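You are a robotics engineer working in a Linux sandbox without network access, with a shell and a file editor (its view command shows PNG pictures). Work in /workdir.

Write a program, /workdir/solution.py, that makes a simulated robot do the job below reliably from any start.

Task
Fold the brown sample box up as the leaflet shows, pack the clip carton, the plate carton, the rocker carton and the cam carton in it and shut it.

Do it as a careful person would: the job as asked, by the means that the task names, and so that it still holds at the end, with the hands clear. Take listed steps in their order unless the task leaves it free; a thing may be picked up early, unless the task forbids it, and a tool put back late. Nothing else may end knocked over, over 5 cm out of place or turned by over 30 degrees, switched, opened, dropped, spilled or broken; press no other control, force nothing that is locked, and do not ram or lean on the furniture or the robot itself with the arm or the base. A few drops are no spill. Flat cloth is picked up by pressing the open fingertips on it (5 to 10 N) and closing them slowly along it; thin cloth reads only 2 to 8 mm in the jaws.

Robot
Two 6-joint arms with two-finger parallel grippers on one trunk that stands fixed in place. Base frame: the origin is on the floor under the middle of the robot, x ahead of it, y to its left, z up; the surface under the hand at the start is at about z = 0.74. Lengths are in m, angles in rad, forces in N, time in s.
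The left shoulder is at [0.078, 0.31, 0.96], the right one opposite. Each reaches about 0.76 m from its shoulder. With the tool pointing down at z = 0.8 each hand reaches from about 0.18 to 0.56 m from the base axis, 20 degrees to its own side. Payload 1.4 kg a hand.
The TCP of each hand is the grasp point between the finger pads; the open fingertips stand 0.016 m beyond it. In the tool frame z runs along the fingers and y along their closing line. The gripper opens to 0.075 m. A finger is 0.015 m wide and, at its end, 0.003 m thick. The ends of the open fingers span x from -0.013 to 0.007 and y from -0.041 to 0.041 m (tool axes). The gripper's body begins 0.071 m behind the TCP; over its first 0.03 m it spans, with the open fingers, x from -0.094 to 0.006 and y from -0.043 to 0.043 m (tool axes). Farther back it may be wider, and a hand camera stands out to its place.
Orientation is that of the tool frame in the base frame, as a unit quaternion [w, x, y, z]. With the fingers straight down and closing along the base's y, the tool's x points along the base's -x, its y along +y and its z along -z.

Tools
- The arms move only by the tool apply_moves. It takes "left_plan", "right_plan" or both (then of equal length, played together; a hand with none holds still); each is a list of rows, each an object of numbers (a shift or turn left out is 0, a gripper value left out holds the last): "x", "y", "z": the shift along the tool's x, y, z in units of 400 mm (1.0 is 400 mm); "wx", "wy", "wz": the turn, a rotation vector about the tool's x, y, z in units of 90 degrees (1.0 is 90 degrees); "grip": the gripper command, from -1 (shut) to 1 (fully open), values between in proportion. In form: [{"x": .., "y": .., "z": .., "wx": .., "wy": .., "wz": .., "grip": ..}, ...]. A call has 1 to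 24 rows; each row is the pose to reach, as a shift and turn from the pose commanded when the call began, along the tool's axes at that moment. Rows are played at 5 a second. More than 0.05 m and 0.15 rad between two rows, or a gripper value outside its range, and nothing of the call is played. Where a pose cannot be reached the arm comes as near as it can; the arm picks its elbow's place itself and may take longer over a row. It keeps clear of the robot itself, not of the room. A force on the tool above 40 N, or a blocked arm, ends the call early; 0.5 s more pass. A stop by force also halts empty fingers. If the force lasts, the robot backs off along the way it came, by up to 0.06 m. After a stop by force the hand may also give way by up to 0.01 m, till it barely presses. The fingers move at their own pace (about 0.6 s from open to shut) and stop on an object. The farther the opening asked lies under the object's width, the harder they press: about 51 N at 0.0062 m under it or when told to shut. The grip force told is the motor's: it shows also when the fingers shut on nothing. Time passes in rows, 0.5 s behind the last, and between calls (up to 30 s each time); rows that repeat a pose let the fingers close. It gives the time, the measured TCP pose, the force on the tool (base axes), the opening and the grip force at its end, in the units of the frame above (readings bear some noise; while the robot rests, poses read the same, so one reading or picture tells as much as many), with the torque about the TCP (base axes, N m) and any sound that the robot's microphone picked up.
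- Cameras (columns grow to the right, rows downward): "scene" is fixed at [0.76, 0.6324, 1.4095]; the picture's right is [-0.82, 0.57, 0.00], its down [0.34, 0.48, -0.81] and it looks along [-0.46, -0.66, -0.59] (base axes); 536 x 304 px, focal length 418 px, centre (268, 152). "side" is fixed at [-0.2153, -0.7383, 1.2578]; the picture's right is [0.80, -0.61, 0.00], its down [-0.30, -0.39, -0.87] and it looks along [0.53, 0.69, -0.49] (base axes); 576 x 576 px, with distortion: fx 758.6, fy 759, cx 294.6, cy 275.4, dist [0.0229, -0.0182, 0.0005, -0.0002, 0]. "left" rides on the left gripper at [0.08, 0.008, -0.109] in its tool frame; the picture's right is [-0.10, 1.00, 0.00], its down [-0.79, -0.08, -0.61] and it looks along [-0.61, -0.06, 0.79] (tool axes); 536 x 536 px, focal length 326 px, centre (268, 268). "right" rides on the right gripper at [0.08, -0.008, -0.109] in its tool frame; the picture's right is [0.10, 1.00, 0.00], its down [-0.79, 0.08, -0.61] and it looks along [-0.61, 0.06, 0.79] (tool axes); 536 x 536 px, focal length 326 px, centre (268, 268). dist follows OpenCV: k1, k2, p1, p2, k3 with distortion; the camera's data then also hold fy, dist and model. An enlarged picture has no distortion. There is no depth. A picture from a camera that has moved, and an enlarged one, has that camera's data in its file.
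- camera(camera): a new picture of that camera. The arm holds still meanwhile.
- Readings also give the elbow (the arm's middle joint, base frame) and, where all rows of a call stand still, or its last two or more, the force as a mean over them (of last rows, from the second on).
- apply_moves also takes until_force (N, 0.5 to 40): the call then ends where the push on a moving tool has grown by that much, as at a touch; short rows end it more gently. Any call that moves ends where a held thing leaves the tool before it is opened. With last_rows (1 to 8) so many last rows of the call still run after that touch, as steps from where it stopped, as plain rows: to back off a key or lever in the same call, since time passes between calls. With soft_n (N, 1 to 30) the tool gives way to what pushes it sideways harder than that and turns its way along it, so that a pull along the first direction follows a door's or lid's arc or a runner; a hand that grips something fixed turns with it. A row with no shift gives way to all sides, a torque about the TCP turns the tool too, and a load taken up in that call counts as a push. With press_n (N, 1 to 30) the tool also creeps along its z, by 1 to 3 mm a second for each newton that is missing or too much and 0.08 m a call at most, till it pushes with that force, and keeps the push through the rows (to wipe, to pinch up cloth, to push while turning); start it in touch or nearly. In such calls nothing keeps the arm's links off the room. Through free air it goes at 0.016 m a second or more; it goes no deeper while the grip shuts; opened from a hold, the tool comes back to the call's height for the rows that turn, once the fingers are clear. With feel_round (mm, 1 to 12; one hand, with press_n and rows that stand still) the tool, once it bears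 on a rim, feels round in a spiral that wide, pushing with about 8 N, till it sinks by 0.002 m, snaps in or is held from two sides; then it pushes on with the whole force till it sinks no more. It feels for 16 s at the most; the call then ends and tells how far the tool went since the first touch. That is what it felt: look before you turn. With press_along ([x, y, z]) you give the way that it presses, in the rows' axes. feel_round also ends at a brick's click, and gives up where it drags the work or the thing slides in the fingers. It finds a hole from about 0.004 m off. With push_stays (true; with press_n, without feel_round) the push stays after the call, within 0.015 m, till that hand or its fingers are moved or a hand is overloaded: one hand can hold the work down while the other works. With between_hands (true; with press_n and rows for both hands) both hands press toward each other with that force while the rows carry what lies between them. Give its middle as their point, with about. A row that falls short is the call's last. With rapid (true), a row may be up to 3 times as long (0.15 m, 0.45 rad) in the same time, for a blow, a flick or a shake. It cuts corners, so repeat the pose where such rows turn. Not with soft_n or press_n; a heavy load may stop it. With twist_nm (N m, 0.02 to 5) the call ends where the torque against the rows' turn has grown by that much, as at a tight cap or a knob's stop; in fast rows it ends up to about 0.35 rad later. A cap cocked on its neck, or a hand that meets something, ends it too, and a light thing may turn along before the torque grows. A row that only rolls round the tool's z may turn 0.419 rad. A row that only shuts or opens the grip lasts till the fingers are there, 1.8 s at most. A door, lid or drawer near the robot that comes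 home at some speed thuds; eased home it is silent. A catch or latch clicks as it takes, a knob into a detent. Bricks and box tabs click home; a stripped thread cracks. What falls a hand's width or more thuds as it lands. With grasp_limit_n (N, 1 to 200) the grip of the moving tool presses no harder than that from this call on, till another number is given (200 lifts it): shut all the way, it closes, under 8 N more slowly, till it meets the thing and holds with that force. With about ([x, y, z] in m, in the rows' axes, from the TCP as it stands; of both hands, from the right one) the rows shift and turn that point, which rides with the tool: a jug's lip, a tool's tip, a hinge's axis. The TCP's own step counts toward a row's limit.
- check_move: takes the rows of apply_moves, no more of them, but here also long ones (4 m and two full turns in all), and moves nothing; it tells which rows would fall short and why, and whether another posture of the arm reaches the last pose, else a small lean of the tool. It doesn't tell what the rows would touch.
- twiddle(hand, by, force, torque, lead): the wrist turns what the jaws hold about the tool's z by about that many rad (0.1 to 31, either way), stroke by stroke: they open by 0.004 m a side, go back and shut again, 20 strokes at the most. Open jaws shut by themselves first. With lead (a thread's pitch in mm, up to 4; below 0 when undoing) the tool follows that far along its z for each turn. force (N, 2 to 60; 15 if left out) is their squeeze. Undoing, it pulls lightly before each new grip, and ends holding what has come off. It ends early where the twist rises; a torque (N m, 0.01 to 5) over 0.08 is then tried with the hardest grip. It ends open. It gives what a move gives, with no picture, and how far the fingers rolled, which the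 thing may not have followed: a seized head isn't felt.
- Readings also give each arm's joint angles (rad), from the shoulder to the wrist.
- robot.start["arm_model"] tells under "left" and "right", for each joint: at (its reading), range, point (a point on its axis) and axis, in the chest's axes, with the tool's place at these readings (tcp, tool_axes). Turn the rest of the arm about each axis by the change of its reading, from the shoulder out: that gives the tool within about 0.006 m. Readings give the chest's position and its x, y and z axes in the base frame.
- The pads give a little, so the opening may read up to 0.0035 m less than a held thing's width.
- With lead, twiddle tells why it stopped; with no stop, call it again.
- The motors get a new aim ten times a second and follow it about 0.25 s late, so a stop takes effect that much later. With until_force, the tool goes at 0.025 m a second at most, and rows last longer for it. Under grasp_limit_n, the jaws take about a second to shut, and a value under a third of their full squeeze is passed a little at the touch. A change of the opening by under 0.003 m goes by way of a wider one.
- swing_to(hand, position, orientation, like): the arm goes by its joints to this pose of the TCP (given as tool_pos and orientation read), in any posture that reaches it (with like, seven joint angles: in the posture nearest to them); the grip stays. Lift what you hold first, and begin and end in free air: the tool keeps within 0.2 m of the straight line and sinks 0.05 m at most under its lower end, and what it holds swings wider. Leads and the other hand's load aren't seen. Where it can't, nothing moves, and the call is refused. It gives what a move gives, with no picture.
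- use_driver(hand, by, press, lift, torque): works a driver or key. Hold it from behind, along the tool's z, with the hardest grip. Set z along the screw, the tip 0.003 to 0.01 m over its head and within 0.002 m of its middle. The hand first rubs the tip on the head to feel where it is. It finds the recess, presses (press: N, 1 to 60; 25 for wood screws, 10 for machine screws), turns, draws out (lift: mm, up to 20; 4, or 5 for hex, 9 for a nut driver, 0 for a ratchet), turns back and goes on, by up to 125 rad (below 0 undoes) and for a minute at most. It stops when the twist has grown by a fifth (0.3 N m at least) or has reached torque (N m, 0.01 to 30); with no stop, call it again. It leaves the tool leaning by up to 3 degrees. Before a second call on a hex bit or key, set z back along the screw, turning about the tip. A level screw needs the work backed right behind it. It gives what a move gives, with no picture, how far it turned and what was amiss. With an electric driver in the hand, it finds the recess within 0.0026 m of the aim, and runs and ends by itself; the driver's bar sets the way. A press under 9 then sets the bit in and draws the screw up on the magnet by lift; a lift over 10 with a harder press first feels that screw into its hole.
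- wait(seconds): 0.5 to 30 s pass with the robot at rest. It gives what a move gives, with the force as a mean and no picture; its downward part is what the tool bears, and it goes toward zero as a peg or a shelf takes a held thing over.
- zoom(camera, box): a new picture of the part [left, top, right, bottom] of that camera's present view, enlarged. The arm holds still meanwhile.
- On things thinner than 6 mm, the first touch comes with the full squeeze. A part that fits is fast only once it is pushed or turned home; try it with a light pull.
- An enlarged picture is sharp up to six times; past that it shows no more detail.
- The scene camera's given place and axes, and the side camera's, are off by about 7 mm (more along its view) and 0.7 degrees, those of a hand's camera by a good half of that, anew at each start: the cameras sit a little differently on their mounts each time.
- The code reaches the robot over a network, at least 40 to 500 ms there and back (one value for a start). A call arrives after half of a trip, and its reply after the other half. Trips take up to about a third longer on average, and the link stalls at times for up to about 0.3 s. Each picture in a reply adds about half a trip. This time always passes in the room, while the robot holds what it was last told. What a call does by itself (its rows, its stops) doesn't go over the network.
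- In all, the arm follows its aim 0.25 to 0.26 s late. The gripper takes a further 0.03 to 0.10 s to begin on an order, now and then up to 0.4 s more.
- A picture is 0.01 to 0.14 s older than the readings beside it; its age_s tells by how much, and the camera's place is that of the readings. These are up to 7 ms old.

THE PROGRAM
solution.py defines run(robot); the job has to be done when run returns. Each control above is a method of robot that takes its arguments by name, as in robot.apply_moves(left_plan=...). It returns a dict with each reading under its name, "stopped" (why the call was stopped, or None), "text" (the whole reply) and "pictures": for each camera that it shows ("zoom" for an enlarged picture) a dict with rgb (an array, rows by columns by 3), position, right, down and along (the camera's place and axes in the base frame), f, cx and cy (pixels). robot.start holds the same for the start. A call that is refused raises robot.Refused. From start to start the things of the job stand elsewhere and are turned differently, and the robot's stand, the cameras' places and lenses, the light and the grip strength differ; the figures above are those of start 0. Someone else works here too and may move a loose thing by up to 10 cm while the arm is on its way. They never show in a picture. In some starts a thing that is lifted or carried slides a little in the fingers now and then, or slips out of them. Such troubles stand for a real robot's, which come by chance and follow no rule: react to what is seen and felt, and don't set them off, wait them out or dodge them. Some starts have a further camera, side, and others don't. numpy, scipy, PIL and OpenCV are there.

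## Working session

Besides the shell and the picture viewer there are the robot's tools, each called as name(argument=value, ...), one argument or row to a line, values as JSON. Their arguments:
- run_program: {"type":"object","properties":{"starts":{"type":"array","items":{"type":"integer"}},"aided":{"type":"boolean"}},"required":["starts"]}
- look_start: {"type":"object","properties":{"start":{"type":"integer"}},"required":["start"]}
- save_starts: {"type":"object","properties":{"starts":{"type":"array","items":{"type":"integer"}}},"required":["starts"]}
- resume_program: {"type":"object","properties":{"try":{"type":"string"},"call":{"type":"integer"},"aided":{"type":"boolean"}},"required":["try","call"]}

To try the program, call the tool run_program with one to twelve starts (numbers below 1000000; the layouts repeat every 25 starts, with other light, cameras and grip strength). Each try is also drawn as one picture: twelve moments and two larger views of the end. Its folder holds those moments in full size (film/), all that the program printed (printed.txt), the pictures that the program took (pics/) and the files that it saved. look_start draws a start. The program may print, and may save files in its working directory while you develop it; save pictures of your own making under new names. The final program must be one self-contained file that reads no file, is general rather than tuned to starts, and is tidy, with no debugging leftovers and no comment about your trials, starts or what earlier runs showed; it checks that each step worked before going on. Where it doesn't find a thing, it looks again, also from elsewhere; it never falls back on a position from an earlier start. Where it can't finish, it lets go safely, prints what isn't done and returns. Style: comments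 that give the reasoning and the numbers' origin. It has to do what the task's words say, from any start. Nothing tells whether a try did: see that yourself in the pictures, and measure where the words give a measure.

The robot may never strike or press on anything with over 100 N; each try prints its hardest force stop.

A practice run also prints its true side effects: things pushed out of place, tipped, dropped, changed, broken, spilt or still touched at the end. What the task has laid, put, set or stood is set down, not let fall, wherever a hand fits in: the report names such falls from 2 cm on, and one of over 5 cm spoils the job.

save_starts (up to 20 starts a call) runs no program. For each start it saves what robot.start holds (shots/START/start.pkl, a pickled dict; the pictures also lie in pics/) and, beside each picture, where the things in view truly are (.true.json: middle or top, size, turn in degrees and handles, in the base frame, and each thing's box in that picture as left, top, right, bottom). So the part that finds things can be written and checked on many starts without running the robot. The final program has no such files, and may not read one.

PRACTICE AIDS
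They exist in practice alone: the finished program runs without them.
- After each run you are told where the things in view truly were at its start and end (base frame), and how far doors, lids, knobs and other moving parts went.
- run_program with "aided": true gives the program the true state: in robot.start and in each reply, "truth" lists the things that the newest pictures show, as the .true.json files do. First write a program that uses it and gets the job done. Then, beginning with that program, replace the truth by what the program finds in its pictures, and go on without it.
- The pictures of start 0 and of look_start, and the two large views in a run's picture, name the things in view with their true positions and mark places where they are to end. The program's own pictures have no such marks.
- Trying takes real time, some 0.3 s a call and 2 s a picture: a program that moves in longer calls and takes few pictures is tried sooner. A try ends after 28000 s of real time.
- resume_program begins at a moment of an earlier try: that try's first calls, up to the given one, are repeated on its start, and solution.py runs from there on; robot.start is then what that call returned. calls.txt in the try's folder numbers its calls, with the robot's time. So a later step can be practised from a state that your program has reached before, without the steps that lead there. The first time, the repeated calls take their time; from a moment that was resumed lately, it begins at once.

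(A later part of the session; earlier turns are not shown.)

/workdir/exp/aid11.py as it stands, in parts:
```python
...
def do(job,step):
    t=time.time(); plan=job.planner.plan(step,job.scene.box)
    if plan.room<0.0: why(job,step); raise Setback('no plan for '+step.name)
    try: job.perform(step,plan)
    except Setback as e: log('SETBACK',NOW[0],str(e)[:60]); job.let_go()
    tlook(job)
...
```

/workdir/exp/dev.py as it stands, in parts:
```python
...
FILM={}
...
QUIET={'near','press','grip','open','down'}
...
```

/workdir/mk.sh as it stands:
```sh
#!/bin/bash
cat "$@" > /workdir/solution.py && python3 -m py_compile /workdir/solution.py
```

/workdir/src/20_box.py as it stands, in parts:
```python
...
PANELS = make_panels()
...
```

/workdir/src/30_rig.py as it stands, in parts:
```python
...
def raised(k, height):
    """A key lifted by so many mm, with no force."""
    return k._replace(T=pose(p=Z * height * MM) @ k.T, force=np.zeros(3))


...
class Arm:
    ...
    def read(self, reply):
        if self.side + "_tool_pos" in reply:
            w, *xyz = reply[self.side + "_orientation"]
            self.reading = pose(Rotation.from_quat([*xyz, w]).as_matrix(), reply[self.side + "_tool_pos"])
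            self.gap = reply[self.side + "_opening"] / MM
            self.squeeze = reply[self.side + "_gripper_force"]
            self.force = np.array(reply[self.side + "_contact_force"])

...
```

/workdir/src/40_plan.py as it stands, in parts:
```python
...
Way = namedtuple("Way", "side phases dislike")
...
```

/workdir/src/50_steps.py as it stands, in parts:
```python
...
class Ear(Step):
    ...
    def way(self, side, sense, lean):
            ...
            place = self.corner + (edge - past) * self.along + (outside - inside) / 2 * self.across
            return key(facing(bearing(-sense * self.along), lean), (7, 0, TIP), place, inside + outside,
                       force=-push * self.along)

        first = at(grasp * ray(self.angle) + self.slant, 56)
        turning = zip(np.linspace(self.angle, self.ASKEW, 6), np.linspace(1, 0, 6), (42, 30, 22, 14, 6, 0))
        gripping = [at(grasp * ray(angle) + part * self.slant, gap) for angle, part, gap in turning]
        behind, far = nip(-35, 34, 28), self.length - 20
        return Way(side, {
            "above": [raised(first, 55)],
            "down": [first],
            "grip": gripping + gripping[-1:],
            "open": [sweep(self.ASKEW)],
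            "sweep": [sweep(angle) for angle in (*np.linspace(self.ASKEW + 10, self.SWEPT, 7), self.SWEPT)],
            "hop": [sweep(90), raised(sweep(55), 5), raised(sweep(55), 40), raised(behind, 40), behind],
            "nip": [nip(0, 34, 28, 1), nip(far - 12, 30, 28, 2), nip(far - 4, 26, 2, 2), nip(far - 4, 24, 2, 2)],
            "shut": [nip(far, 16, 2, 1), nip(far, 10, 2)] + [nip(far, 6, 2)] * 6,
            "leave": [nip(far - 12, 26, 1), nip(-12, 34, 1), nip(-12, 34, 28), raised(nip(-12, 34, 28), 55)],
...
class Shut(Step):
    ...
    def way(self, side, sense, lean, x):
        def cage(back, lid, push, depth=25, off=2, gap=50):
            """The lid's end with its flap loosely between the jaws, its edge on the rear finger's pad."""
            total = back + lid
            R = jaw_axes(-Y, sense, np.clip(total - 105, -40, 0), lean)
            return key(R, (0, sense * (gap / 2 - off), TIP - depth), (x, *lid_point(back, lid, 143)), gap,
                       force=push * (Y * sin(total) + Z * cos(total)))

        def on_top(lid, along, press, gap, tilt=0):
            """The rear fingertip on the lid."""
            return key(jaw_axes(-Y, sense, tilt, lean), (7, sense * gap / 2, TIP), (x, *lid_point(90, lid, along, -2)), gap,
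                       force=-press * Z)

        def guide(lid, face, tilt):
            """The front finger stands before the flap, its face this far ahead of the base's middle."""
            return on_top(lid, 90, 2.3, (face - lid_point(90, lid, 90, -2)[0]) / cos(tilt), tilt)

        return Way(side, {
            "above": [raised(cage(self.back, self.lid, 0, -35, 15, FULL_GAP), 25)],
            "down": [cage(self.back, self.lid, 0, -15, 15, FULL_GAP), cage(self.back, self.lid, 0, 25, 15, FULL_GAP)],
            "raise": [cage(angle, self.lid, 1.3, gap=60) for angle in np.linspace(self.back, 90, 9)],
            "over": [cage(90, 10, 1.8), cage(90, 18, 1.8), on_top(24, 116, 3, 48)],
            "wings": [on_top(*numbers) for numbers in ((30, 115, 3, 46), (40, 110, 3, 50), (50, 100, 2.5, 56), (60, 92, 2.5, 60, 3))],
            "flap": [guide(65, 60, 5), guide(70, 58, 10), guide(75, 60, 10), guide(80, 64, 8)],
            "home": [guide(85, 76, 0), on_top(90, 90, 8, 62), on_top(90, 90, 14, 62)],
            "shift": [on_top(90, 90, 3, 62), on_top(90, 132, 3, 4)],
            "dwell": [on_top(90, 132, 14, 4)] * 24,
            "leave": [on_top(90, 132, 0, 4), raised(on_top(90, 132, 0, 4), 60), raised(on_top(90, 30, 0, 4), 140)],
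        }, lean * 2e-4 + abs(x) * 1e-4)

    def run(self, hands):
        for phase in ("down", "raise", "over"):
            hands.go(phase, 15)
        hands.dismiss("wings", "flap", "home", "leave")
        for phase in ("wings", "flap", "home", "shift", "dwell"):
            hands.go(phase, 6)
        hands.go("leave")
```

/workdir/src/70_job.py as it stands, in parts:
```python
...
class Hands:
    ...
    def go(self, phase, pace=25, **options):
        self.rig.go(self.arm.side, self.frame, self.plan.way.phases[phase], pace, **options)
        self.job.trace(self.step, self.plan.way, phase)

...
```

View /workdir/v/m.png

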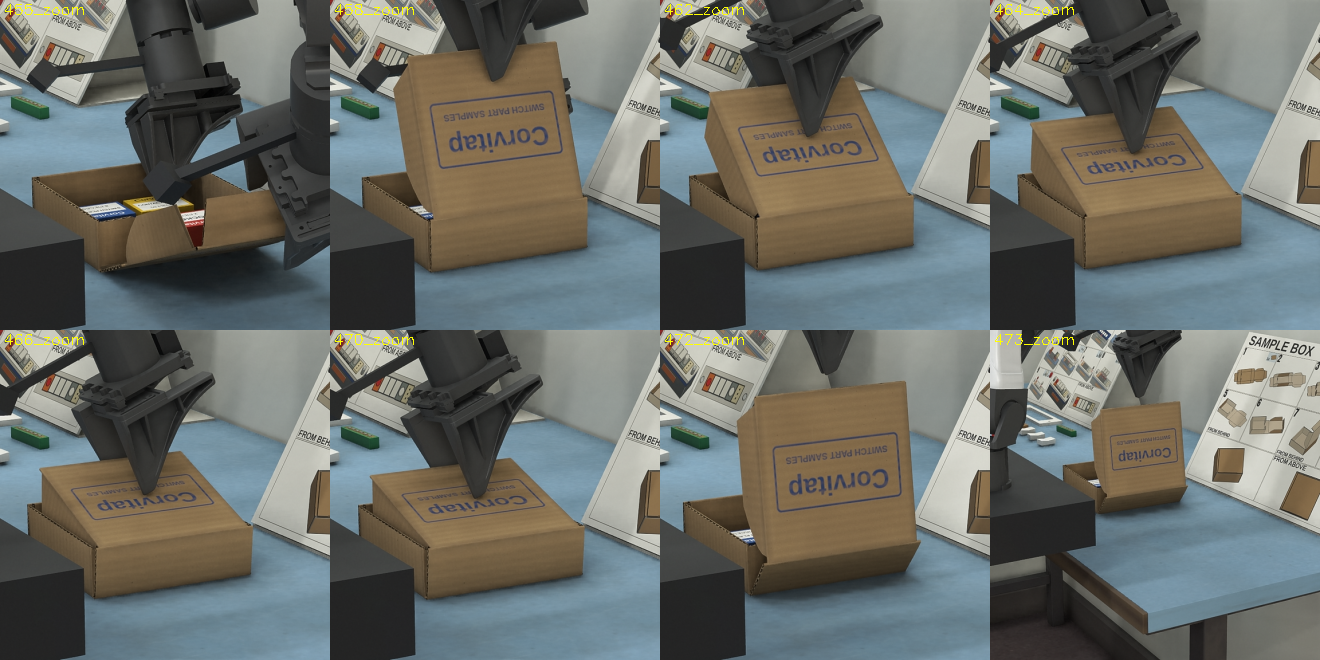

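```bash
cd /workdir && python3 -c "
import cv2,numpy as np
ims=[cv2.imread(f'runs/047_start11/pics/{n}_zoom.png')[170:490,20:480] for n in (464,466)]
im=cv2.resize(np.hstack(ims),None,fx=1.5,fy=1.5,interpolation=cv2.INTER_CUBIC); cv2.imwrite('v/m.png',(255*(im/255.)**.7).astype(np.uint8))"
```

```text
(no output)
```

View /workdir/v/m.png

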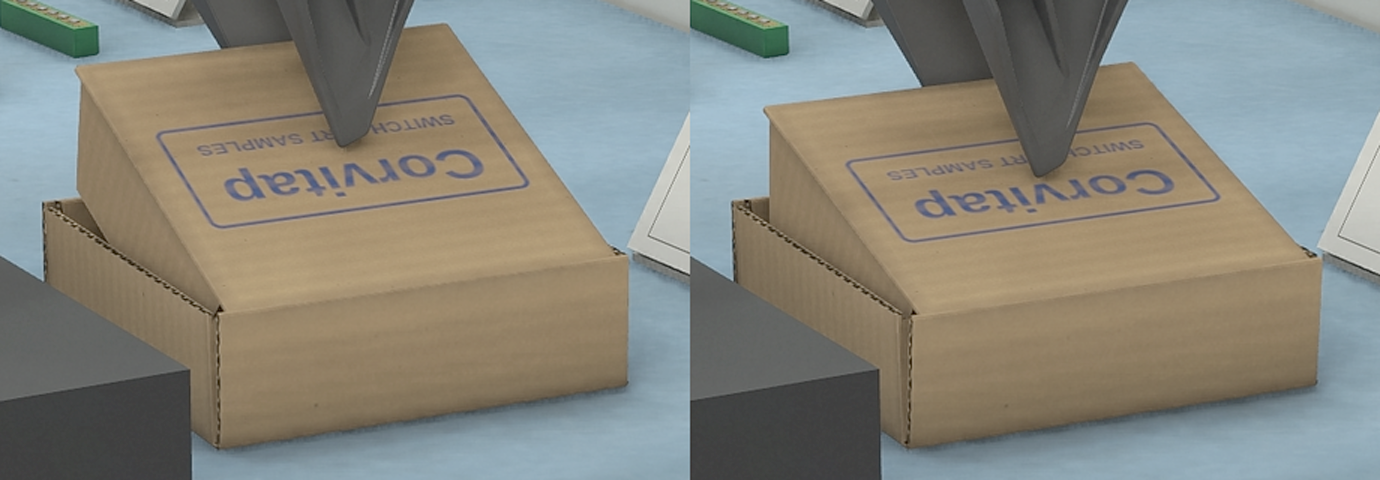

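```bash
cd /workdir && python3 - <<'E'
s=open('/workdir/src/50_steps.py').read()
a=s.index('        def guide(lid'); b=s.index('        return Way(side, {\n            "above": [raised(cage')
s=s[:a]+s[b:]
a=s.index('            "wings": [on_top'); b=s.index('            "dwell": [on_top')
s=s[:a]+'''            "wings": [on_top(*numbers) for numbers in ((30, 115, 3, 46), (40, 113, 3, 44), (50, 110, 3, 42, 3), (60, 110, 3, 40, 6))],
            "flap": [on_top(68, 110, 3, 38, 10), on_top(74, 110, 3, 38, 12), on_top(80, 110, 3, 38, 12)],
            "home": [on_top(82, 110, 3, 60, 0), on_top(90, 110, 8, 60, -3), on_top(90, 110, 14, 60, -3)],
'''+s[b:]
s=s.replace('[on_top(90, 132, 14, 4)] * 24','[on_top(90, 110, 14, 60, -3)] * 24').replace('[on_top(90, 132, 0, 4), raised(on_top(90, 132, 0, 4), 60), raised(on_top(90, 30, 0, 4), 140)]','[on_top(90, 110, 0, 60), raised(on_top(90, 110, 0, 60), 60), raised(on_top(90, 30, 0, 60), 140)]')
s=s.replace('''("wings", "flap", "home", "shift", "dwell"):
            hands.go(phase, 6)''','''("wings", "flap", "home", "dwell"):
            hands.go(phase, 6, grasp_limit_n=6)''')
open('/workdir/src/50_steps.py','w').write(s)
E
cp exp/e12.py exp/e14.py; cat > exp/e12.py <<'E'
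def main(job):
    f=job.scene.folds; f.update({n:90 for n in PANELS if n not in('lid','base','back wall')})
    QUIET.clear()
    for p in ('flap','dwell','leave'): FILM[p]=('scene',(0,0,50),0.2)
    do(job,Shut(dict(f)))
E
./mk.sh src/*.py exp/dev.py exp/aid11.py exp/e12.py; grep "76[5-8]\.. s" runs/047_start11/calls.txt
```

```text
389 765.5 s apply_moves
390 767.2 s apply_moves
391 767.3 s zoom
392 767.6 s zoom
```

```bash
cd /workdir && ls && wc -l src/*.py exp/*.py && cat src/00_head.py src/10_kin.py src/20_box.py
```

```text
__pycache__
cal11.pkl
exp
last.sh
mk.sh
mock.py
mont.py
old
pics
runs
shots
solution.py
src
start0
t0.py
t1.py
t2.py
t3.py
t4.py
t5.py
t6.py
t7.py
t8.py
t9.py
v
  105 src/00_head.py
  112 src/10_kin.py
   67 src/20_box.py
  131 src/30_rig.py
  163 src/40_plan.py
  358 src/50_steps.py
  102 src/70_job.py
   23 exp/aid11.py
   77 exp/arm0.py
   50 exp/cal11.py
   57 exp/dev.py
   22 exp/e1.py
   16 exp/e10.py
    5 exp/e11.py
    5 exp/e12.py
   17 exp/e13.py
   11 exp/e14.py
   10 exp/e2.py
   17 exp/e3.py
   15 exp/e4.py
   18 exp/e5.py
   19 exp/e6.py
   33 exp/e7.py
   12 exp/e8.py
    7 exp/e9.py
   35 exp/fit0.py
   72 exp/lib1.py
   23 exp/p1.py
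 1582 total
import contextlib
import itertools
import math
from collections import namedtuple

import cv2
import numpy as np
from scipy import ndimage, optimize
from scipy.spatial.distance import cdist
from scipy.spatial.transform import Rotation

MM = 1e-3
DEG = math.pi / 180
X, Y, Z = np.eye(3)
SIDES = ("right", "left")
OTHER = {"left": "right", "right": "left"}
TABLE = 0.74


class Setback(Exception):
    """A step did not go as planned; it may be tried again after a new look."""


# ---------------------------------------------------------------- poses (4 x 4 matrices)

def sin(degrees):
    return math.sin(degrees * DEG)


def cos(degrees):
    return math.cos(degrees * DEG)


def unit(v):
    v = np.asarray(v, float)
    return v / np.maximum(np.linalg.norm(v, axis=-1, keepdims=True), 1e-12)


def heading(degrees):
    return np.array([cos(degrees), sin(degrees), 0.0])


def bearing(v):
    return math.atan2(v[1], v[0]) / DEG


def rot(vector):
    """Rotation matrix of a rotation vector."""
    return cv2.Rodrigues(np.asarray(vector, float))[0]


def rotvec(R):
    return Rotation.from_matrix(R).as_rotvec()


def pose(R=np.eye(3), p=(0, 0, 0)):
    T = np.zeros(np.shape(R)[:-2] + (4, 4))
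    T[..., :3, :3], T[..., :3, 3], T[..., 3, 3] = R, p, 1
    return T


def nudge(v):
    """The pose of six numbers: a rotation vector and a shift."""
    return pose(rot(v[:3]), v[3:])


def on_table(x, y, yaw):
    return pose(rot(Z * yaw * DEG), (x, y, TABLE))


def turned(point, vector):
    """A turn about an axis through a point."""
    R = rot(vector)
    return pose(R, point - R @ point)


def inv(T):
    return np.linalg.inv(T)


def apply(T, points):
    return np.asarray(points, float) @ T[:3, :3].T + T[:3, 3]


def blend(A, B, t):
    """The pose a fraction t of the way from A to B."""
    turn = rotvec(A[:3, :3].T @ B[:3, :3])
    return pose(A[:3, :3] @ rot(t * turn), A[:3, 3] + t * (B[:3, 3] - A[:3, 3]))


def apart(A, B):
    """Distance and angle between two poses."""
    c = (np.trace(A[:3, :3].T @ B[:3, :3]) - 1) / 2
    return np.linalg.norm(A[:3, 3] - B[:3, 3]), math.acos(min(1.0, max(-1.0, c)))


def wrap(degrees, period=360):
    return (degrees + period / 2) % period - period / 2


def block_distance(points, low, high):
    """How far points lie outside an axis-parallel block."""
    return np.linalg.norm(np.maximum(np.maximum(low - points, points - high), 0), axis=-1)


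# ---------------------------------------------------------------- the arms' geometry

# Link sizes, worked out from robot.start["arm_model"]; both arms are built alike.
SHOULDER_OUT, UPPER_ARM, WRIST_LINK = 0.02, 0.264, 0.074
FOREARM, FOREARM_KINK = math.hypot(0.245, 0.06), math.atan2(0.06, 0.245)
WRIST_TO_TCP = np.array([0.044, 0.0, 0.1663])
ARM_BASE = {"left": np.array([0.06, 0.3, 0.96]), "right": np.array([0.06, -0.3, 0.96])}
JOINT_LOW = np.array([-2.583, -1.536, 0.035, -1.536, -1.536, -2.059])
JOINT_HIGH = np.array([2.583, 2.059, 3.054, 1.536, 1.536, 2.059])
STIFFNESS = np.array([80.0, 80.0, 80.0, 10.0, 10.0, 10.0])  # N m per rad that a joint is pushed off its aim
FULL_GAP, TIP = 75.0, 16.0  # mm: the widest opening, and the fingertips beyond the TCP

# The hand as balls, in mm of the tool frame. A finger is a triangular plate: its edge on the camera's
# side (+x) is straight, the other one slopes, and it thickens on the outside. Rows: x, z, radius.
FINGER_BALLS = np.array([(6, 14, 2), (-7, 14, 2), (5, 0, 3), (-19, 0, 3), (3, -15, 5), (-13, -16, 5), (-30, -17, 5),
                         (0, -31, 8), (-21, -33, 8), (-43, -36, 8), (-4, -56, 15), (-30, -56, 15), (-56, -58, 14),
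                         (-82, -66, 13)]) * MM
# Rows: x, y, z, radius. The rail plate, the motor with its plug, the knuckle, the camera and its stalk.
BODY_BALLS = np.array([(-14, 24, -80, 25), (-14, -24, -80, 25), (-74, 24, -80, 25), (-74, -24, -80, 25),
                       (-44, 0, -105, 34), (-44, 0, -138, 34), (-85, 0, -108, 18), (-44, 0, -170, 45),
                       (83, 0, -125, 25), (45, 0, -130, 15), (10, 0, -136, 15)]) * MM
# The wrist with its outstanding motor, the forearm, the elbow and the upper arm.
ARM_RADII = np.array([42, 42, 50, 42, 40, 42, 48, 55, 42, 42]) * MM
RADII = np.r_[FINGER_BALLS[:, 2], FINGER_BALLS[:, 2], BODY_BALLS[:, 3], ARM_RADII]
FINGERS, BEHIND_FINGERS = slice(0, 2 * len(FINGER_BALLS)), slice(2 * len(FINGER_BALLS), None)


def dot(a, b):
    return (a * b).sum(-1)


def chain(side, q):
    """Points on the six joints' axes, those axes, and the tool's pose, for any array of joint angles.

    The joints are counted the same way for both arms: yaw, shoulder, elbow, wrist pitch,
    wrist sideways (0 is straight) and roll.
    """
    yaw, lift, bend, wrist_pitch, sideways, roll = np.moveaxis(q, -1, 0)[..., None]
    out, across = np.cos(yaw) * X + np.sin(yaw) * Y, np.cos(yaw) * Y - np.sin(yaw) * X

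    def lean(angle):
        return np.sin(angle) * out + np.cos(angle) * Z

    shoulder = ARM_BASE[side] + SHOULDER_OUT * out
    elbow = shoulder + UPPER_ARM * lean(lift)
    wrist = elbow + FOREARM * lean(lift + bend - FOREARM_KINK)
    pitch = lift + bend + wrist_pitch
    link, x0 = lean(pitch), lean(pitch + math.pi / 2)
    knuckle = wrist + WRIST_LINK * link
    z = np.cos(sideways) * link - np.sin(sideways) * across
    y0 = np.cos(sideways) * across + np.sin(sideways) * link
    R = np.stack([np.cos(roll) * x0 + np.sin(roll) * y0, np.cos(roll) * y0 - np.sin(roll) * x0, z], -1)
    points = np.stack([shoulder - SHOULDER_OUT * out, shoulder, elbow, wrist, knuckle, knuckle], -2)
    axes = np.stack([Z + 0 * z, across, across, across, x0, z], -2)
    return points, axes, pose(R, knuckle + R @ WRIST_TO_TCP)


def joints_for(side, T):
    """Joint angles for tool poses (elbow up)."""
    R = T[..., :3, :3]
    knuckle = T[..., :3, 3] - R @ WRIST_TO_TCP - ARM_BASE[side]
    out = unit(knuckle * (1, 1, 0))
    across, z = np.cross(Z, out), R[..., 2]
    sideways = np.arcsin(np.clip(-dot(z, across), -1, 1))
    pitch = np.arctan2(dot(z, out), z[..., 2]) % (2 * math.pi)
    x0 = np.cos(pitch)[..., None] * out - np.sin(pitch)[..., None] * Z
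    roll = np.arctan2(-dot(R[..., 1], x0), dot(R[..., 0], x0))
    r = dot(knuckle, out) - SHOULDER_OUT - WRIST_LINK * np.sin(pitch)
    h = knuckle[..., 2] - WRIST_LINK * np.cos(pitch)
    bend = np.arccos(np.clip((r * r + h * h - UPPER_ARM ** 2 - FOREARM ** 2) / (2 * UPPER_ARM * FOREARM), -1, 1))
    lift = np.arctan2(r, h) - np.arctan2(FOREARM * np.sin(bend), UPPER_ARM + FOREARM * np.cos(bend))
    bend = bend + FOREARM_KINK
    return np.stack([np.arctan2(out[..., 1], out[..., 0]), lift, bend, pitch - lift - bend, sideways, roll], -1)


def joint_room(q):
    """The least room to a limit in rad. An elbow within 0.2 rad of straight counts as at its limit."""
    return np.minimum(np.minimum(q - JOINT_LOW, JOINT_HIGH - q).min(-1), (q[..., 2] - FOREARM_KINK - 0.2) / 2)


def wind_up(side, q, force, at):
    """How far the soft joints must be aimed past q for the hand to push with a force at a point."""
    points, axes, _ = chain(side, q)
    return dot(np.cross(axes, at[..., None, :] - points), force[..., None, :]) / STIFFNESS


def weight_torques(side, q):
    """What the arm's own weight loads each joint with (link masses in kg, usual for arms of this size)."""
    points, axes, T = chain(side, q)
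    middles = (points[..., 1:5, :] + points[..., 2:6, :]) / 2
    centres = [*np.moveaxis(middles, -2, 0), T[..., :3, :] @ (-0.035, 0, -0.095, 1)]
    return sum(-9.81 * mass * np.cross(axes, centre[..., None, :] - points)[..., 2] * (np.arange(6) < borne_by)
               for mass, centre, borne_by in zip((1.47, 0.98, 0.47, 0.4, 0.7), centres, range(2, 7)))


def balls(side, q, gap):
    """Centres of the balls (see RADII) that stand for an arm; gap is the jaws' opening in mm."""
    points, axes, T = chain(side, q)
    x, z, r = FINGER_BALLS.T
    local = np.vstack([np.c_[x, r, z], np.c_[x, -r, z], BODY_BALLS[:, :3]])
    slide = np.r_[np.ones(len(r)), -np.ones(len(r)), np.zeros(len(BODY_BALLS))][:, None] * Y
    local = local + np.asarray(gap)[..., None, None] * MM / 2 * slide
    hand = local @ np.swapaxes(T[..., :3, :3], -1, -2) + T[..., None, :3, 3]
    _, shoulder, elbow, wrist, knuckle, _ = np.moveaxis(points, -2, 0)
    straight = unit(elbow - wrist)
    forearm = math.cos(FOREARM_KINK) * straight + math.sin(FOREARM_KINK) * np.cross(axes[..., 1, :], straight)
    links = [knuckle - 0.072 * axes[..., 4, :], (wrist + knuckle) / 2 - 0.01 * axes[..., 4, :]]
    links += [wrist + length * forearm for length in (0, 0.055, 0.11, 0.16, 0.21)]
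    links += [elbow + t * (shoulder - elbow) for t in (0, 0.25, 0.5)]
    return np.concatenate([hand, np.stack(links, -2)], -2)


# ---------------------------------------------------------------- the box

# The blank as measured in the hand cameras' pictures, in mm. Its frame lies on the table under the middle
# of the base, with y toward the front wall and x toward the left side. A panel has a parent, the direction
# in which it leads away from its crease, where the crease and its far edge lie in that direction, and an outline.
Panel = namedtuple("Panel", "parent out crease edge outline")
CARD = 3.0
HALF_BASE, WALL = 76.5, 45.0


def make_panels():
    def both_halves(*half):
        return np.array(half + tuple((-x, y) for x, y in half[::-1]))

    panels = {
        "base": Panel(None, Y, 0, 0, both_halves((76.5, -76.5), (76.5, 76.5))),
        "front wall": Panel("base", Y, 76.5, 121.5, both_halves((76.5, 76.5), (78, 82), (78, 121.5))),
        "wall top": Panel("front wall", Y, 121.5, 128.5, both_halves((73.2, 121.5), (73.2, 128.5))),
        "inner wall": Panel("wall top", Y, 128.5, 170.5, both_halves(
            (73.2, 128.5), (70.5, 170.5), (59, 170.5), (57, 173.5), (27, 173.5), (25, 170.5))),
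        "back wall": Panel("base", -Y, 76.5, 121.5, both_halves((76.5, -121.5), (76.5, -76.5))),
        "lid": Panel("back wall", -Y, 121.5, 264.5, both_halves((72.3, -264.5), (72.3, -121.5))),
        "lid flap": Panel("lid", -Y, 264.5, 301, both_halves((55.7, -301), (67.3, -264.5))),
    }
    for name, s in (("left", 1), ("right", -1)):
        def mirrored(*corners):
            return (np.array(corners) * (s, 1))[::s]

        side = name + " side"
        panels[side] = Panel("base", s * X, 76.5, 121.5, mirrored(
            (76.5, -73.5), (121.5, -73.5), (121.5, 73.5), (76.5, 73.5)))
        panels[name + " front ear"] = Panel(side, Y, 73.5, 131.5, mirrored(
            (79.6, 73.5), (119.5, 73.5), (119.5, 110.6), (110, 131.5), (79.6, 131.5)))
        panels[name + " back ear"] = Panel(side, -Y, 73.5, 125, mirrored(
            (79.6, -73.5), (79.6, -125), (110, -125), (119.5, -105.5), (119.5, -73.5)))
        panels[name + " lid wing"] = Panel("lid", s * X, 72.3, 109.3, mirrored(
            (72.3, -257.3), (109.3, -243.3), (109.3, -168.5), (102, -155.5), (94, -142), (87.7, -134.8),
            (80.5, -129.7), (72.3, -128)))
    return panels


PANELS = make_panels()
FLAT = dict.fromkeys(PANELS, 0.0)


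def panel_poses(folds):
    """For each panel, the pose that takes it from the flat blank to where these fold angles put it."""
    poses = {None: np.eye(4)}
    for name, panel in PANELS.items():
        hinge = (panel.out * panel.crease + Z * CARD / 2) * MM
        axis = np.array([panel.out[1], -panel.out[0], 0])
        poses[name] = poses[panel.parent] @ turned(hinge, axis * folds[name] * DEG)
    del poses[None]
    return poses


def box_distance(points, folds):
    """How far points in the box frame lie from the panels that stand up."""
    distance = np.full(points.shape[:-1], 1.0)
    for name, T in panel_poses(folds).items():
        if T[2, 2] < cos(8):
            outline = PANELS[name].outline
            low, high = np.r_[outline.min(0), 0] * MM, np.r_[outline.max(0), CARD] * MM
            distance = np.minimum(distance, block_distance(apply(inv(T), points), low, high))
    return distance
```

resume_program(
  try="047_start11",
  call=392,
  aided=true,
)

```text
start 11: the program ran to its end; ended at 815 s after 25 calls; force stops 0; side effects: sample box flap is still touched; picture: runs/048_start11/film.png
truly, at the start (base frame, m): brown sample box middle [0.326, -0.135, 0.741], turned 179.0 degrees; clip carton middle [0.424, 0.205, 0.75], turned -6.0 degrees; brown sample box inside top [0.326, -0.136, 0.743], turned 179.0 degrees; plate carton middle [0.568, 0.138, 0.75], turned 155.0 degrees; rocker carton middle [0.296, 0.133, 0.75], turned -175.0 degrees; cam carton middle [0.393, 0.101, 0.75], turned -72.0 degrees; brown sample box right front ear middle [0.228, -0.032, 0.741], turned to -0.0 degrees (shut 90.0, open 0.0); rocker middle [0.405, 0.303, 0.747], turned -84.0 degrees; brown sample box front wall middle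 [0.327, -0.035, 0.741], turned to -0.0 degrees (shut 90.0, open 0.0); brown sample box wall top middle [0.328, -0.01, 0.741], turned to -0.0 degrees (shut 90.0, open 0.0); dimmer knob middle [0.33, 0.35, 0.747], turned -90.0 degrees; brown sample box right side middle [0.227, -0.134, 0.741], turned to 0.0 degrees (shut 90.0, open 0.0); brown sample box inner wall middle [0.328, 0.016, 0.741], turned to 0.0 degrees (shut 90.0, open 0.0); rocker middle [0.405, 0.359, 0.747], turned -94.0 degrees; lamp lens middle [0.33, 0.41, 0.746], turned -90.0 degrees; rocker middle [0.405, 0.415, 0.747], turned -87.0 degrees
truly, at the end (base frame, m): brown sample box middle [0.375, -0.121, 0.741], turned 177.0 degrees; clip carton middle [0.403, -0.1, 0.753], turned -3.0 degrees; brown sample box inside top [0.375, -0.123, 0.743], turned 177.0 degrees; plate carton middle [0.343, -0.096, 0.753], turned 177.0 degrees; rocker carton middle [0.403, -0.16, 0.753], turned 177.0 degrees; cam carton middle [0.338, -0.152, 0.753], turned 177.0 degrees; brown sample box lid flap middle [0.373, -0.164, 0.927], turned to -8.9 degrees (shut 90.0, open 0.0); brown sample box lid middle [0.371, -0.196, 0.844], turned to 58.9 degrees (shut 90.0, open 0.0); brown sample box left lid wing middle [0.445, -0.183, 0.84], turned to 85.2 degrees (shut 90.0, open 0.0); brown sample box right lid wing middle [0.299, -0.176, 0.84], turned to 87.0 degrees (shut 90.0, open 0.0); brown sample box wall top middle [0.378, -0.048, 0.787], turned to 77.2 degrees (shut 90.0, open 0.0); brown sample box left side middle [0.451, -0.125, 0.764], turned to 89.5 degrees (shut 90.0, open 0.0); brown sample box right side middle [0.298, -0.118, 0.764], turned to 89.5 degrees (shut 90.0, open 0.0); brown sample box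 right back ear middle [0.32, -0.193, 0.764], turned to 88.3 degrees (shut 90.0, open 0.0); brown sample box left back ear middle [0.422, -0.198, 0.764], turned to 86.8 degrees (shut 90.0, open 0.0); brown sample box inner wall middle [0.378, -0.052, 0.766], turned to 101.7 degrees (shut 90.0, open 0.0)
truly, parts that move: brown sample box right front ear turns from 90 (shut) to 0 (open) degrees: -0 at the start, -0 to -0 on the way, -0 at the end; brown sample box front wall turns from 90 (shut) to 0 (open) degrees: -0 at the start, -0 to 89.5 on the way, 89.4 at the end; brown sample box wall top turns from 90 (shut) to 0 (open) degrees: -0 at the start, -0 to 77.4 on the way, 77.2 at the end; brown sample box right side turns from 90 (shut) to 0 (open) degrees: 0 at the start, 0 to 89.5 on the way, 89.5 at the end; brown sample box inner wall turns from 90 (shut) to 0 (open) degrees: 0 at the start, 0 to 101.7 on the way, 101.7 at the end; brown sample box lid flap turns from 90 (shut) to 0 (open) degrees: 85.6 at the start, -61.2 to 154 on the way, -8.9 at the end; brown sample box lid turns from 90 (shut) to 0 (open) degrees: 0 at the start, -1.5 to 94.7 on the way, 58.9 at the end; brown sample box left lid wing turns from 90 (shut) to 0 (open) degrees: 85.1 at the start, 85.1 to 89.8 on the way, 85.2 at the end
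```

```bash
cd /workdir && cat src/30_rig.py src/40_plan.py
```

```text
# ---------------------------------------------------------------- driving the arms

# One pose of a motion: the tool's pose, the opening expected and the one asked for (mm), and the force
# that the hand is to push with (N) at a point of the tool.
Key = namedtuple("Key", "T gap grip force at")


def key(R, point, place, gap, grip=None, force=(0, 0, 0), at=None):
    """The tool turned by R, with its point (mm, tool frame) at a place (mm)."""
    T = pose(R, (np.asarray(place, float) - R @ point) * MM)
    return Key(T, gap, gap if grip is None else grip, np.asarray(force, float),
               np.asarray(point if at is None else at, float) * MM)


def raised(k, height):
    """A key lifted by so many mm, with no force."""
    return k._replace(T=pose(p=Z * height * MM) @ k.T, force=np.zeros(3))


def facing(camera_side, lean=0.0, toward=None):
    """Tool axes with the fingers down and the camera toward a bearing, the hand leaning toward another."""
    x = heading(camera_side)
    tipped = rot(np.cross(Z, heading(camera_side if toward is None else toward)) * lean * DEG)
    return tipped @ np.array([x, np.cross(-Z, x), -Z]).T


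def lowest_corner(R, gap):
    corners = np.array([(x, s * (gap / 2 + 1.5), TIP) for x in (-7, 7) for s in (-1, 1)])
    weights = np.exp(-(corners @ R[2] - (corners @ R[2]).min()))
    return weights @ corners / weights.sum()


class Arm:
    """What is known of one arm: its last command, and how its true pose differs from the one it reads."""

    def __init__(self, side, reply):
        self.side = side
        self.errors = np.zeros((4, 6))  # joint offsets, sag per N m, the stand's pose, the camera mount's pose
        self.read(reply)
        self.command, self.grip = self.reading, self.gap

    def read(self, reply):
        if self.side + "_tool_pos" in reply:
            w, *xyz = reply[self.side + "_orientation"]
            self.reading = pose(Rotation.from_quat([*xyz, w]).as_matrix(), reply[self.side + "_tool_pos"])
            self.gap = reply[self.side + "_opening"] / MM
            self.squeeze = reply[self.side + "_gripper_force"]
            self.force = np.array(reply[self.side + "_contact_force"])

    def true_pose(self, q, errors=None):
        offset, sag, stand, _ = self.errors if errors is None else errors
        return nudge(stand) @ chain(self.side, q + offset + sag * weight_torques(self.side, q))[2]

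    @property
    def pose(self):
        return self.true_pose(joints_for(self.side, self.reading))

    @property
    def balls(self):
        return balls(self.side, joints_for(self.side, self.pose), self.gap)

    def aim(self, frame, keys):
        """The joint angles to command so that the tool truly takes these keys and pushes as they say."""
        offset, sag, stand, _ = self.errors
        T = inv(nudge(stand)) @ frame @ np.array([k.T for k in keys])
        q = joints_for(self.side, T)
        at = (T[:, :3, :3] @ np.array([k.at for k in keys])[..., None])[..., 0] + T[:, :3, 3]
        push = wind_up(self.side, q, np.array([k.force for k in keys]) @ frame[:3, :3].T, at)
        return q - offset - sag * weight_torques(self.side, q) + push


class Rig:
    """The robot's calls. Rows count from the commanded pose, so that pose is kept track of here."""

    def __init__(self, robot):
        self.robot = robot
        self.arms = {side: Arm(side, robot.start) for side in SIDES}
        self.text = ""

    def call(self, name, **arguments):
        try:
            reply = getattr(self.robot, name)(**arguments)
        except self.robot.Refused as refusal:
            raise Setback(f"{name} was refused: {refusal}") from None
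        for arm in self.arms.values():
            arm.read(reply)
        self.text = reply["text"]
        return reply

    def check(self, arm, reply):
        if reply["stopped"] or "out of reach" in reply["text"]:
            arm.command, arm.grip = arm.reading, min(arm.grip, arm.gap)
            raise Setback(reply["stopped"] or f"the {arm.side} hand fell short")

    def swing(self, side, q):
        """Go through free air by the joints. The pose is absolute, which also rights the tracked command."""
        arm, T = self.arms[side], chain(side, q)[2]
        x, y, z, w = Rotation.from_matrix(T[:3, :3]).as_quat().tolist()
        like = np.insert(q * ((-1, 1, 1, 1, -1, -1) if side == "left" else 1) + (0, 0, 0, 0, math.pi / 2, 0), 2, 0)
        reply = self.call("swing_to", hand=side, position=T[:3, 3].tolist(), orientation=[w, x, y, z],
                          like=like.tolist())
        arm.command = T
        self.check(arm, reply)

    def play(self, side, targets, step, **options):
        """Go through commanded poses with their openings, at most step mm a row."""
        arm, rows = self.arms[side], []
        for (A, a), (B, b) in zip([(arm.command, arm.grip)] + targets, targets):
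            distance, angle = apart(A, B)
            n = max(1, math.ceil(max(distance / MM / step, angle / 0.12, abs(b - a) / step / 2)))
            rows += [(blend(A, B, i / n), a + (b - a) * i / n) for i in range(1, n + 1)]
        for first in range(0, len(rows), 24):
            plan = []
            for T, grip in rows[first:first + 24]:
                D = inv(arm.command) @ T
                numbers = np.r_[D[:3, 3] / 0.4, rotvec(D[:3, :3]) / (90 * DEG), np.clip(2 * grip / FULL_GAP - 1, -1, 1)]
                plan.append(dict(zip(("x", "y", "z", "wx", "wy", "wz", "grip"), numbers.tolist())))
            reply = self.call("apply_moves", **{side + "_plan": plan}, **options)
            arm.command, arm.grip = T, grip
            self.check(arm, reply)

    def go(self, side, frame, keys, step=25, **options):
        poses = chain(side, self.arms[side].aim(frame, keys))[2]
        self.play(side, [(T, k.grip) for T, k in zip(poses, keys)], step, **options)

    def set_grip(self, side, grip):
        arm = self.arms[side]
        if abs(arm.grip - grip) > 3:
            self.play(side, [(arm.command, grip)], 40)


# ---------------------------------------------------------------- planning

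BEAM = np.array([[-0.2, -0.45, 0.79], [0.16, 0.45, 0.865]])  # the crossbeam that the arms stand on
ROOM_NEEDED, ROOM_WANTED = 0.006, 0.03
ROOM_PER_RAD = 0.2  # to weigh a joint's room to its limit against a distance

# One way to do a step: a hand, its keys by phase, and how much less it is liked (in m of room).
Way = namedtuple("Way", "side phases dislike")
# What the other hand does meanwhile: its ways to press, during which phases, and the box's shape then.
Help = namedtuple("Help", "ways phases folds")
Plan = namedtuple("Plan", "score room way helps")


def keys_of(way):
    return [k for keys in way.phases.values() for k in keys]


def outline_of(way):
    """A few keys that stand for the whole motion, each with the name of its phase."""
    return [(phase, keys[i]) for phase, keys in way.phases.items() for i in sorted({0, len(keys) // 2, len(keys) - 1})]


def between(a, b):
    """The least distance between two arms, for each row of poses of the first against all poses of the second."""
    b = b.reshape(-1, 3)
    d = (cdist(a.reshape(-1, 3), b) - np.tile(RADII, len(b) // len(RADII))).min(1)
    return (d.reshape(a.shape[:-1]) - RADII).reshape(len(a), -1).min(1)


def pressing(side, R, point, place, press, dislike):
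    """The way to press down with the fingertips. The jaws stay ajar, or they would count as gripping."""
    down = key(R, point, place, 4, force=-press * Z)
    above = down._replace(T=pose(p=(Z / 2 - R[:, 2]) * (65 - place[2] * 2 / 3) * MM) @ down.T, force=np.zeros(3))
    return Way(side, {"above": [above], "down": [down]}, dislike)


def pins(spots, height=CARD, press=22):
    """Ways to pin the blank. Card on this table has a friction of about 0.45, so 22 N withstand 10 N sideways."""
    leans = [(0, 0)] + list(itertools.product((18, 32, 44), range(0, 360, 30)))
    ways = []
    for spot, camera_side, (lean, toward) in itertools.product(spots, range(0, 360, 45), leans):
        R = facing(camera_side, lean, toward)
        ways += [pressing(side, R, lowest_corner(R, 4), (*spot, height), press, lean * 1e-4) for side in SIDES]
    return ways


class Planner:
    """Chooses among ways by the room that they leave to the joints' limits and to all that is in the way."""

    def __init__(self, arms, scene):
        self.arms, self.scene = arms, scene

    def static_room(self, side, centres):
        hand, r = centres[..., :-5, :], RADII[:-5]
        own = np.linalg.norm(hand[..., None, :] - centres[..., None, -2:, :], axis=-1).min(-1) - RADII[-1]
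        stand = block_distance(hand, ARM_BASE[side] - 0.1 * Z, ARM_BASE[side] + 0.02 * Z) - 0.065
        room = np.minimum.reduce([own, stand, block_distance(hand, *BEAM), self.scene.leaflet_distance(hand)]) - r
        return np.minimum(room.min(-1), (hand[..., 2] - r - TABLE - 0.02)[..., BEHIND_FINGERS].min(-1))

    def key_room(self, side, frame, keys):
        """The room at each key, and the arm's balls there."""
        gaps = np.array([k.gap for k in keys])
        aims = self.arms[side].aim(frame, keys)
        q = joints_for(side, frame @ np.array([k.T for k in keys]))
        room = ROOM_PER_RAD * np.minimum(joint_room(aims), joint_room(q - self.arms[side].errors[0]))
        centres, fit = np.zeros((len(keys), len(RADII), 3)), room > 0
        centres[fit] = balls(side, q[fit], gaps[fit])
        # The robot holds back from itself by the commanded pose, so that one needs room too.
        aimed = (block_distance(balls(side, aims[fit], gaps[fit]), *BEAM) - RADII).min(-1) - 0.005
        room[fit] = np.minimum.reduce([room[fit], self.static_room(side, centres[fit]), aimed])
        return room, centres

    def rate(self, ways, side, frame, box, folds, touching):
        """(score, room, way, balls) of one hand's ways that fit. Fingers that are touching may meet the box."""
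        own, part = [way for way in ways if way.side == side], BEHIND_FINGERS if touching else slice(None)
        if not own:
            return []
        room, centres = self.key_room(side, frame, [k for way in own for _, k in outline_of(way)])
        room, centres = room.reshape(len(own), -1).min(1), centres.reshape(len(own), -1, len(RADII), 3)
        fit = np.flatnonzero(room > 0)
        distance = box_distance(apply(inv(box), centres[fit][:, :, part]), folds) - RADII[part]
        room[fit] = np.minimum(room[fit], 3 * distance.min((1, 2)))  # the box's place is known best
        return [(min(room[i], ROOM_WANTED) - own[i].dislike, room[i], own[i], centres[i]) for i in fit if room[i] > 0]

    def plan(self, step, box):
        """The best way to do a step if the box lies so, with the other hand's part in it."""
        best, helpers = Plan(-1.0, -1.0, None, []), {}
        rated = [entry for side in SIDES for entry in self.rate(step.ways, side, box, box, step.folds, True)]
        for score, room, way, centres in sorted(rated, key=lambda entry: -entry[0]):
            if score <= best.score:
                break
            other, chosen = OTHER[way.side], []
            if other not in helpers:
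                helpers[other] = [self.rate(h.ways, other, box, box, h.folds, False) for h in step.helps]
            if not all(helpers[other]):
                continue
            for h, entries in zip(step.helps, helpers[other]):
                meanwhile = [h.phases is None or phase in h.phases for phase, _ in outline_of(way)]
                rooms = between(np.array([entry[3][-1] for entry in entries]), centres[meanwhile]) - 0.005
                rooms = np.minimum(rooms, [entry[1] for entry in entries])
                i = np.argmax(np.minimum(rooms, ROOM_WANTED) - [entry[2].dislike for entry in entries])
                room = min(room, rooms[i])
                chosen.append(entries[i][2])
            score = min(room, ROOM_WANTED) - sum(w.dislike for w in [way] + chosen)
            if score > best.score:
                best = Plan(score, room, way, chosen)
        return best

    def free_room(self, side, q, gap):
        """The room of an arm that is to touch nothing."""
        centres = balls(side, q, gap)
        box = box_distance(apply(inv(self.scene.box), centres), self.scene.folds) - RADII
        above = (centres[..., 2] - RADII).min(-1) - TABLE - 0.03
        return np.minimum.reduce([self.static_room(side, centres), box.min(-1), above,
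                                  between(centres, self.arms[OTHER[side]].balls)])

    def rests(self, side):
        """Postures high above the table, from the middle to the arm's own side."""
        s = 1 if side == "left" else -1
        poses = [pose(facing(180 + s * turn, lean), ARM_BASE[side] + reach * heading(s * turn) + height * Z)
                 for turn in (-35, -10, 15, 40, 70) for reach, height, lean in ((0.27, 0.0, 8), (0.36, 0.08, 25))]
        return joints_for(side, np.array(poses))

    def route(self, side, goal):
        """Postures to swing through to a goal: straight if that is clear, else by way of higher ones."""
        arm = self.arms[side]
        start = joints_for(side, arm.reading)

        def shifted(q, shift):
            return joints_for(side, pose(p=shift) @ chain(side, q)[2])

        def room(*stops):
            if any(joint_room(q) < 0.02 for q in stops[1:-1]):
                return -1.0
            legs = [np.linspace(a, b, 3 + int(np.abs(b - a).max() / 0.15)) for a, b in zip(stops, stops[1:])]
            return self.free_room(side, np.vstack([stops[0]] + legs), arm.gap).min()

        def way_out(q):
            """Short straight moves from a tight place toward more room."""
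            stops = [q]
            while len(stops) < 4 and room(stops[-1]) < 0.03:
                tries = [shifted(stops[-1], 0.04 * unit(v)) for v in itertools.product((-1, 0, 1), (-1, 0, 1), (0.3, 1.5))]
                tries = [q for q in tries if joint_room(q) > 0.02 and room(stops[-1], q) > room(stops[-1]) - 0.001]
                if not tries:
                    break
                stops.append(max(tries, key=room))
            return stops

        enough = min(0.015, room(start) - 0.003, room(goal) - 0.003)
        for ends in (lambda q: [q], way_out):
            out, back = ends(start), ends(goal)[::-1]
            a, b = out[-1], back[0]
            middles = [[]]
            for height in (0.05, 0.1, 0.16):
                middles += [[shifted((a + b) / 2, height * Z)], [shifted(a, height * Z), shifted(b, height * Z)]]
            for rest in sorted(self.rests(side), key=lambda q: abs(2 * q[0] - a[0] - b[0])):
                middles += [[rest], [np.r_[rest[:5], a[5]], np.r_[rest[:5], b[5]]]]
            for middle in middles:
                if room(a, *middle, b) >= max(enough, min(0.015, room(a) - 0.003, room(b) - 0.003)):
                    return out[1:] + middle + back
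        return None
```

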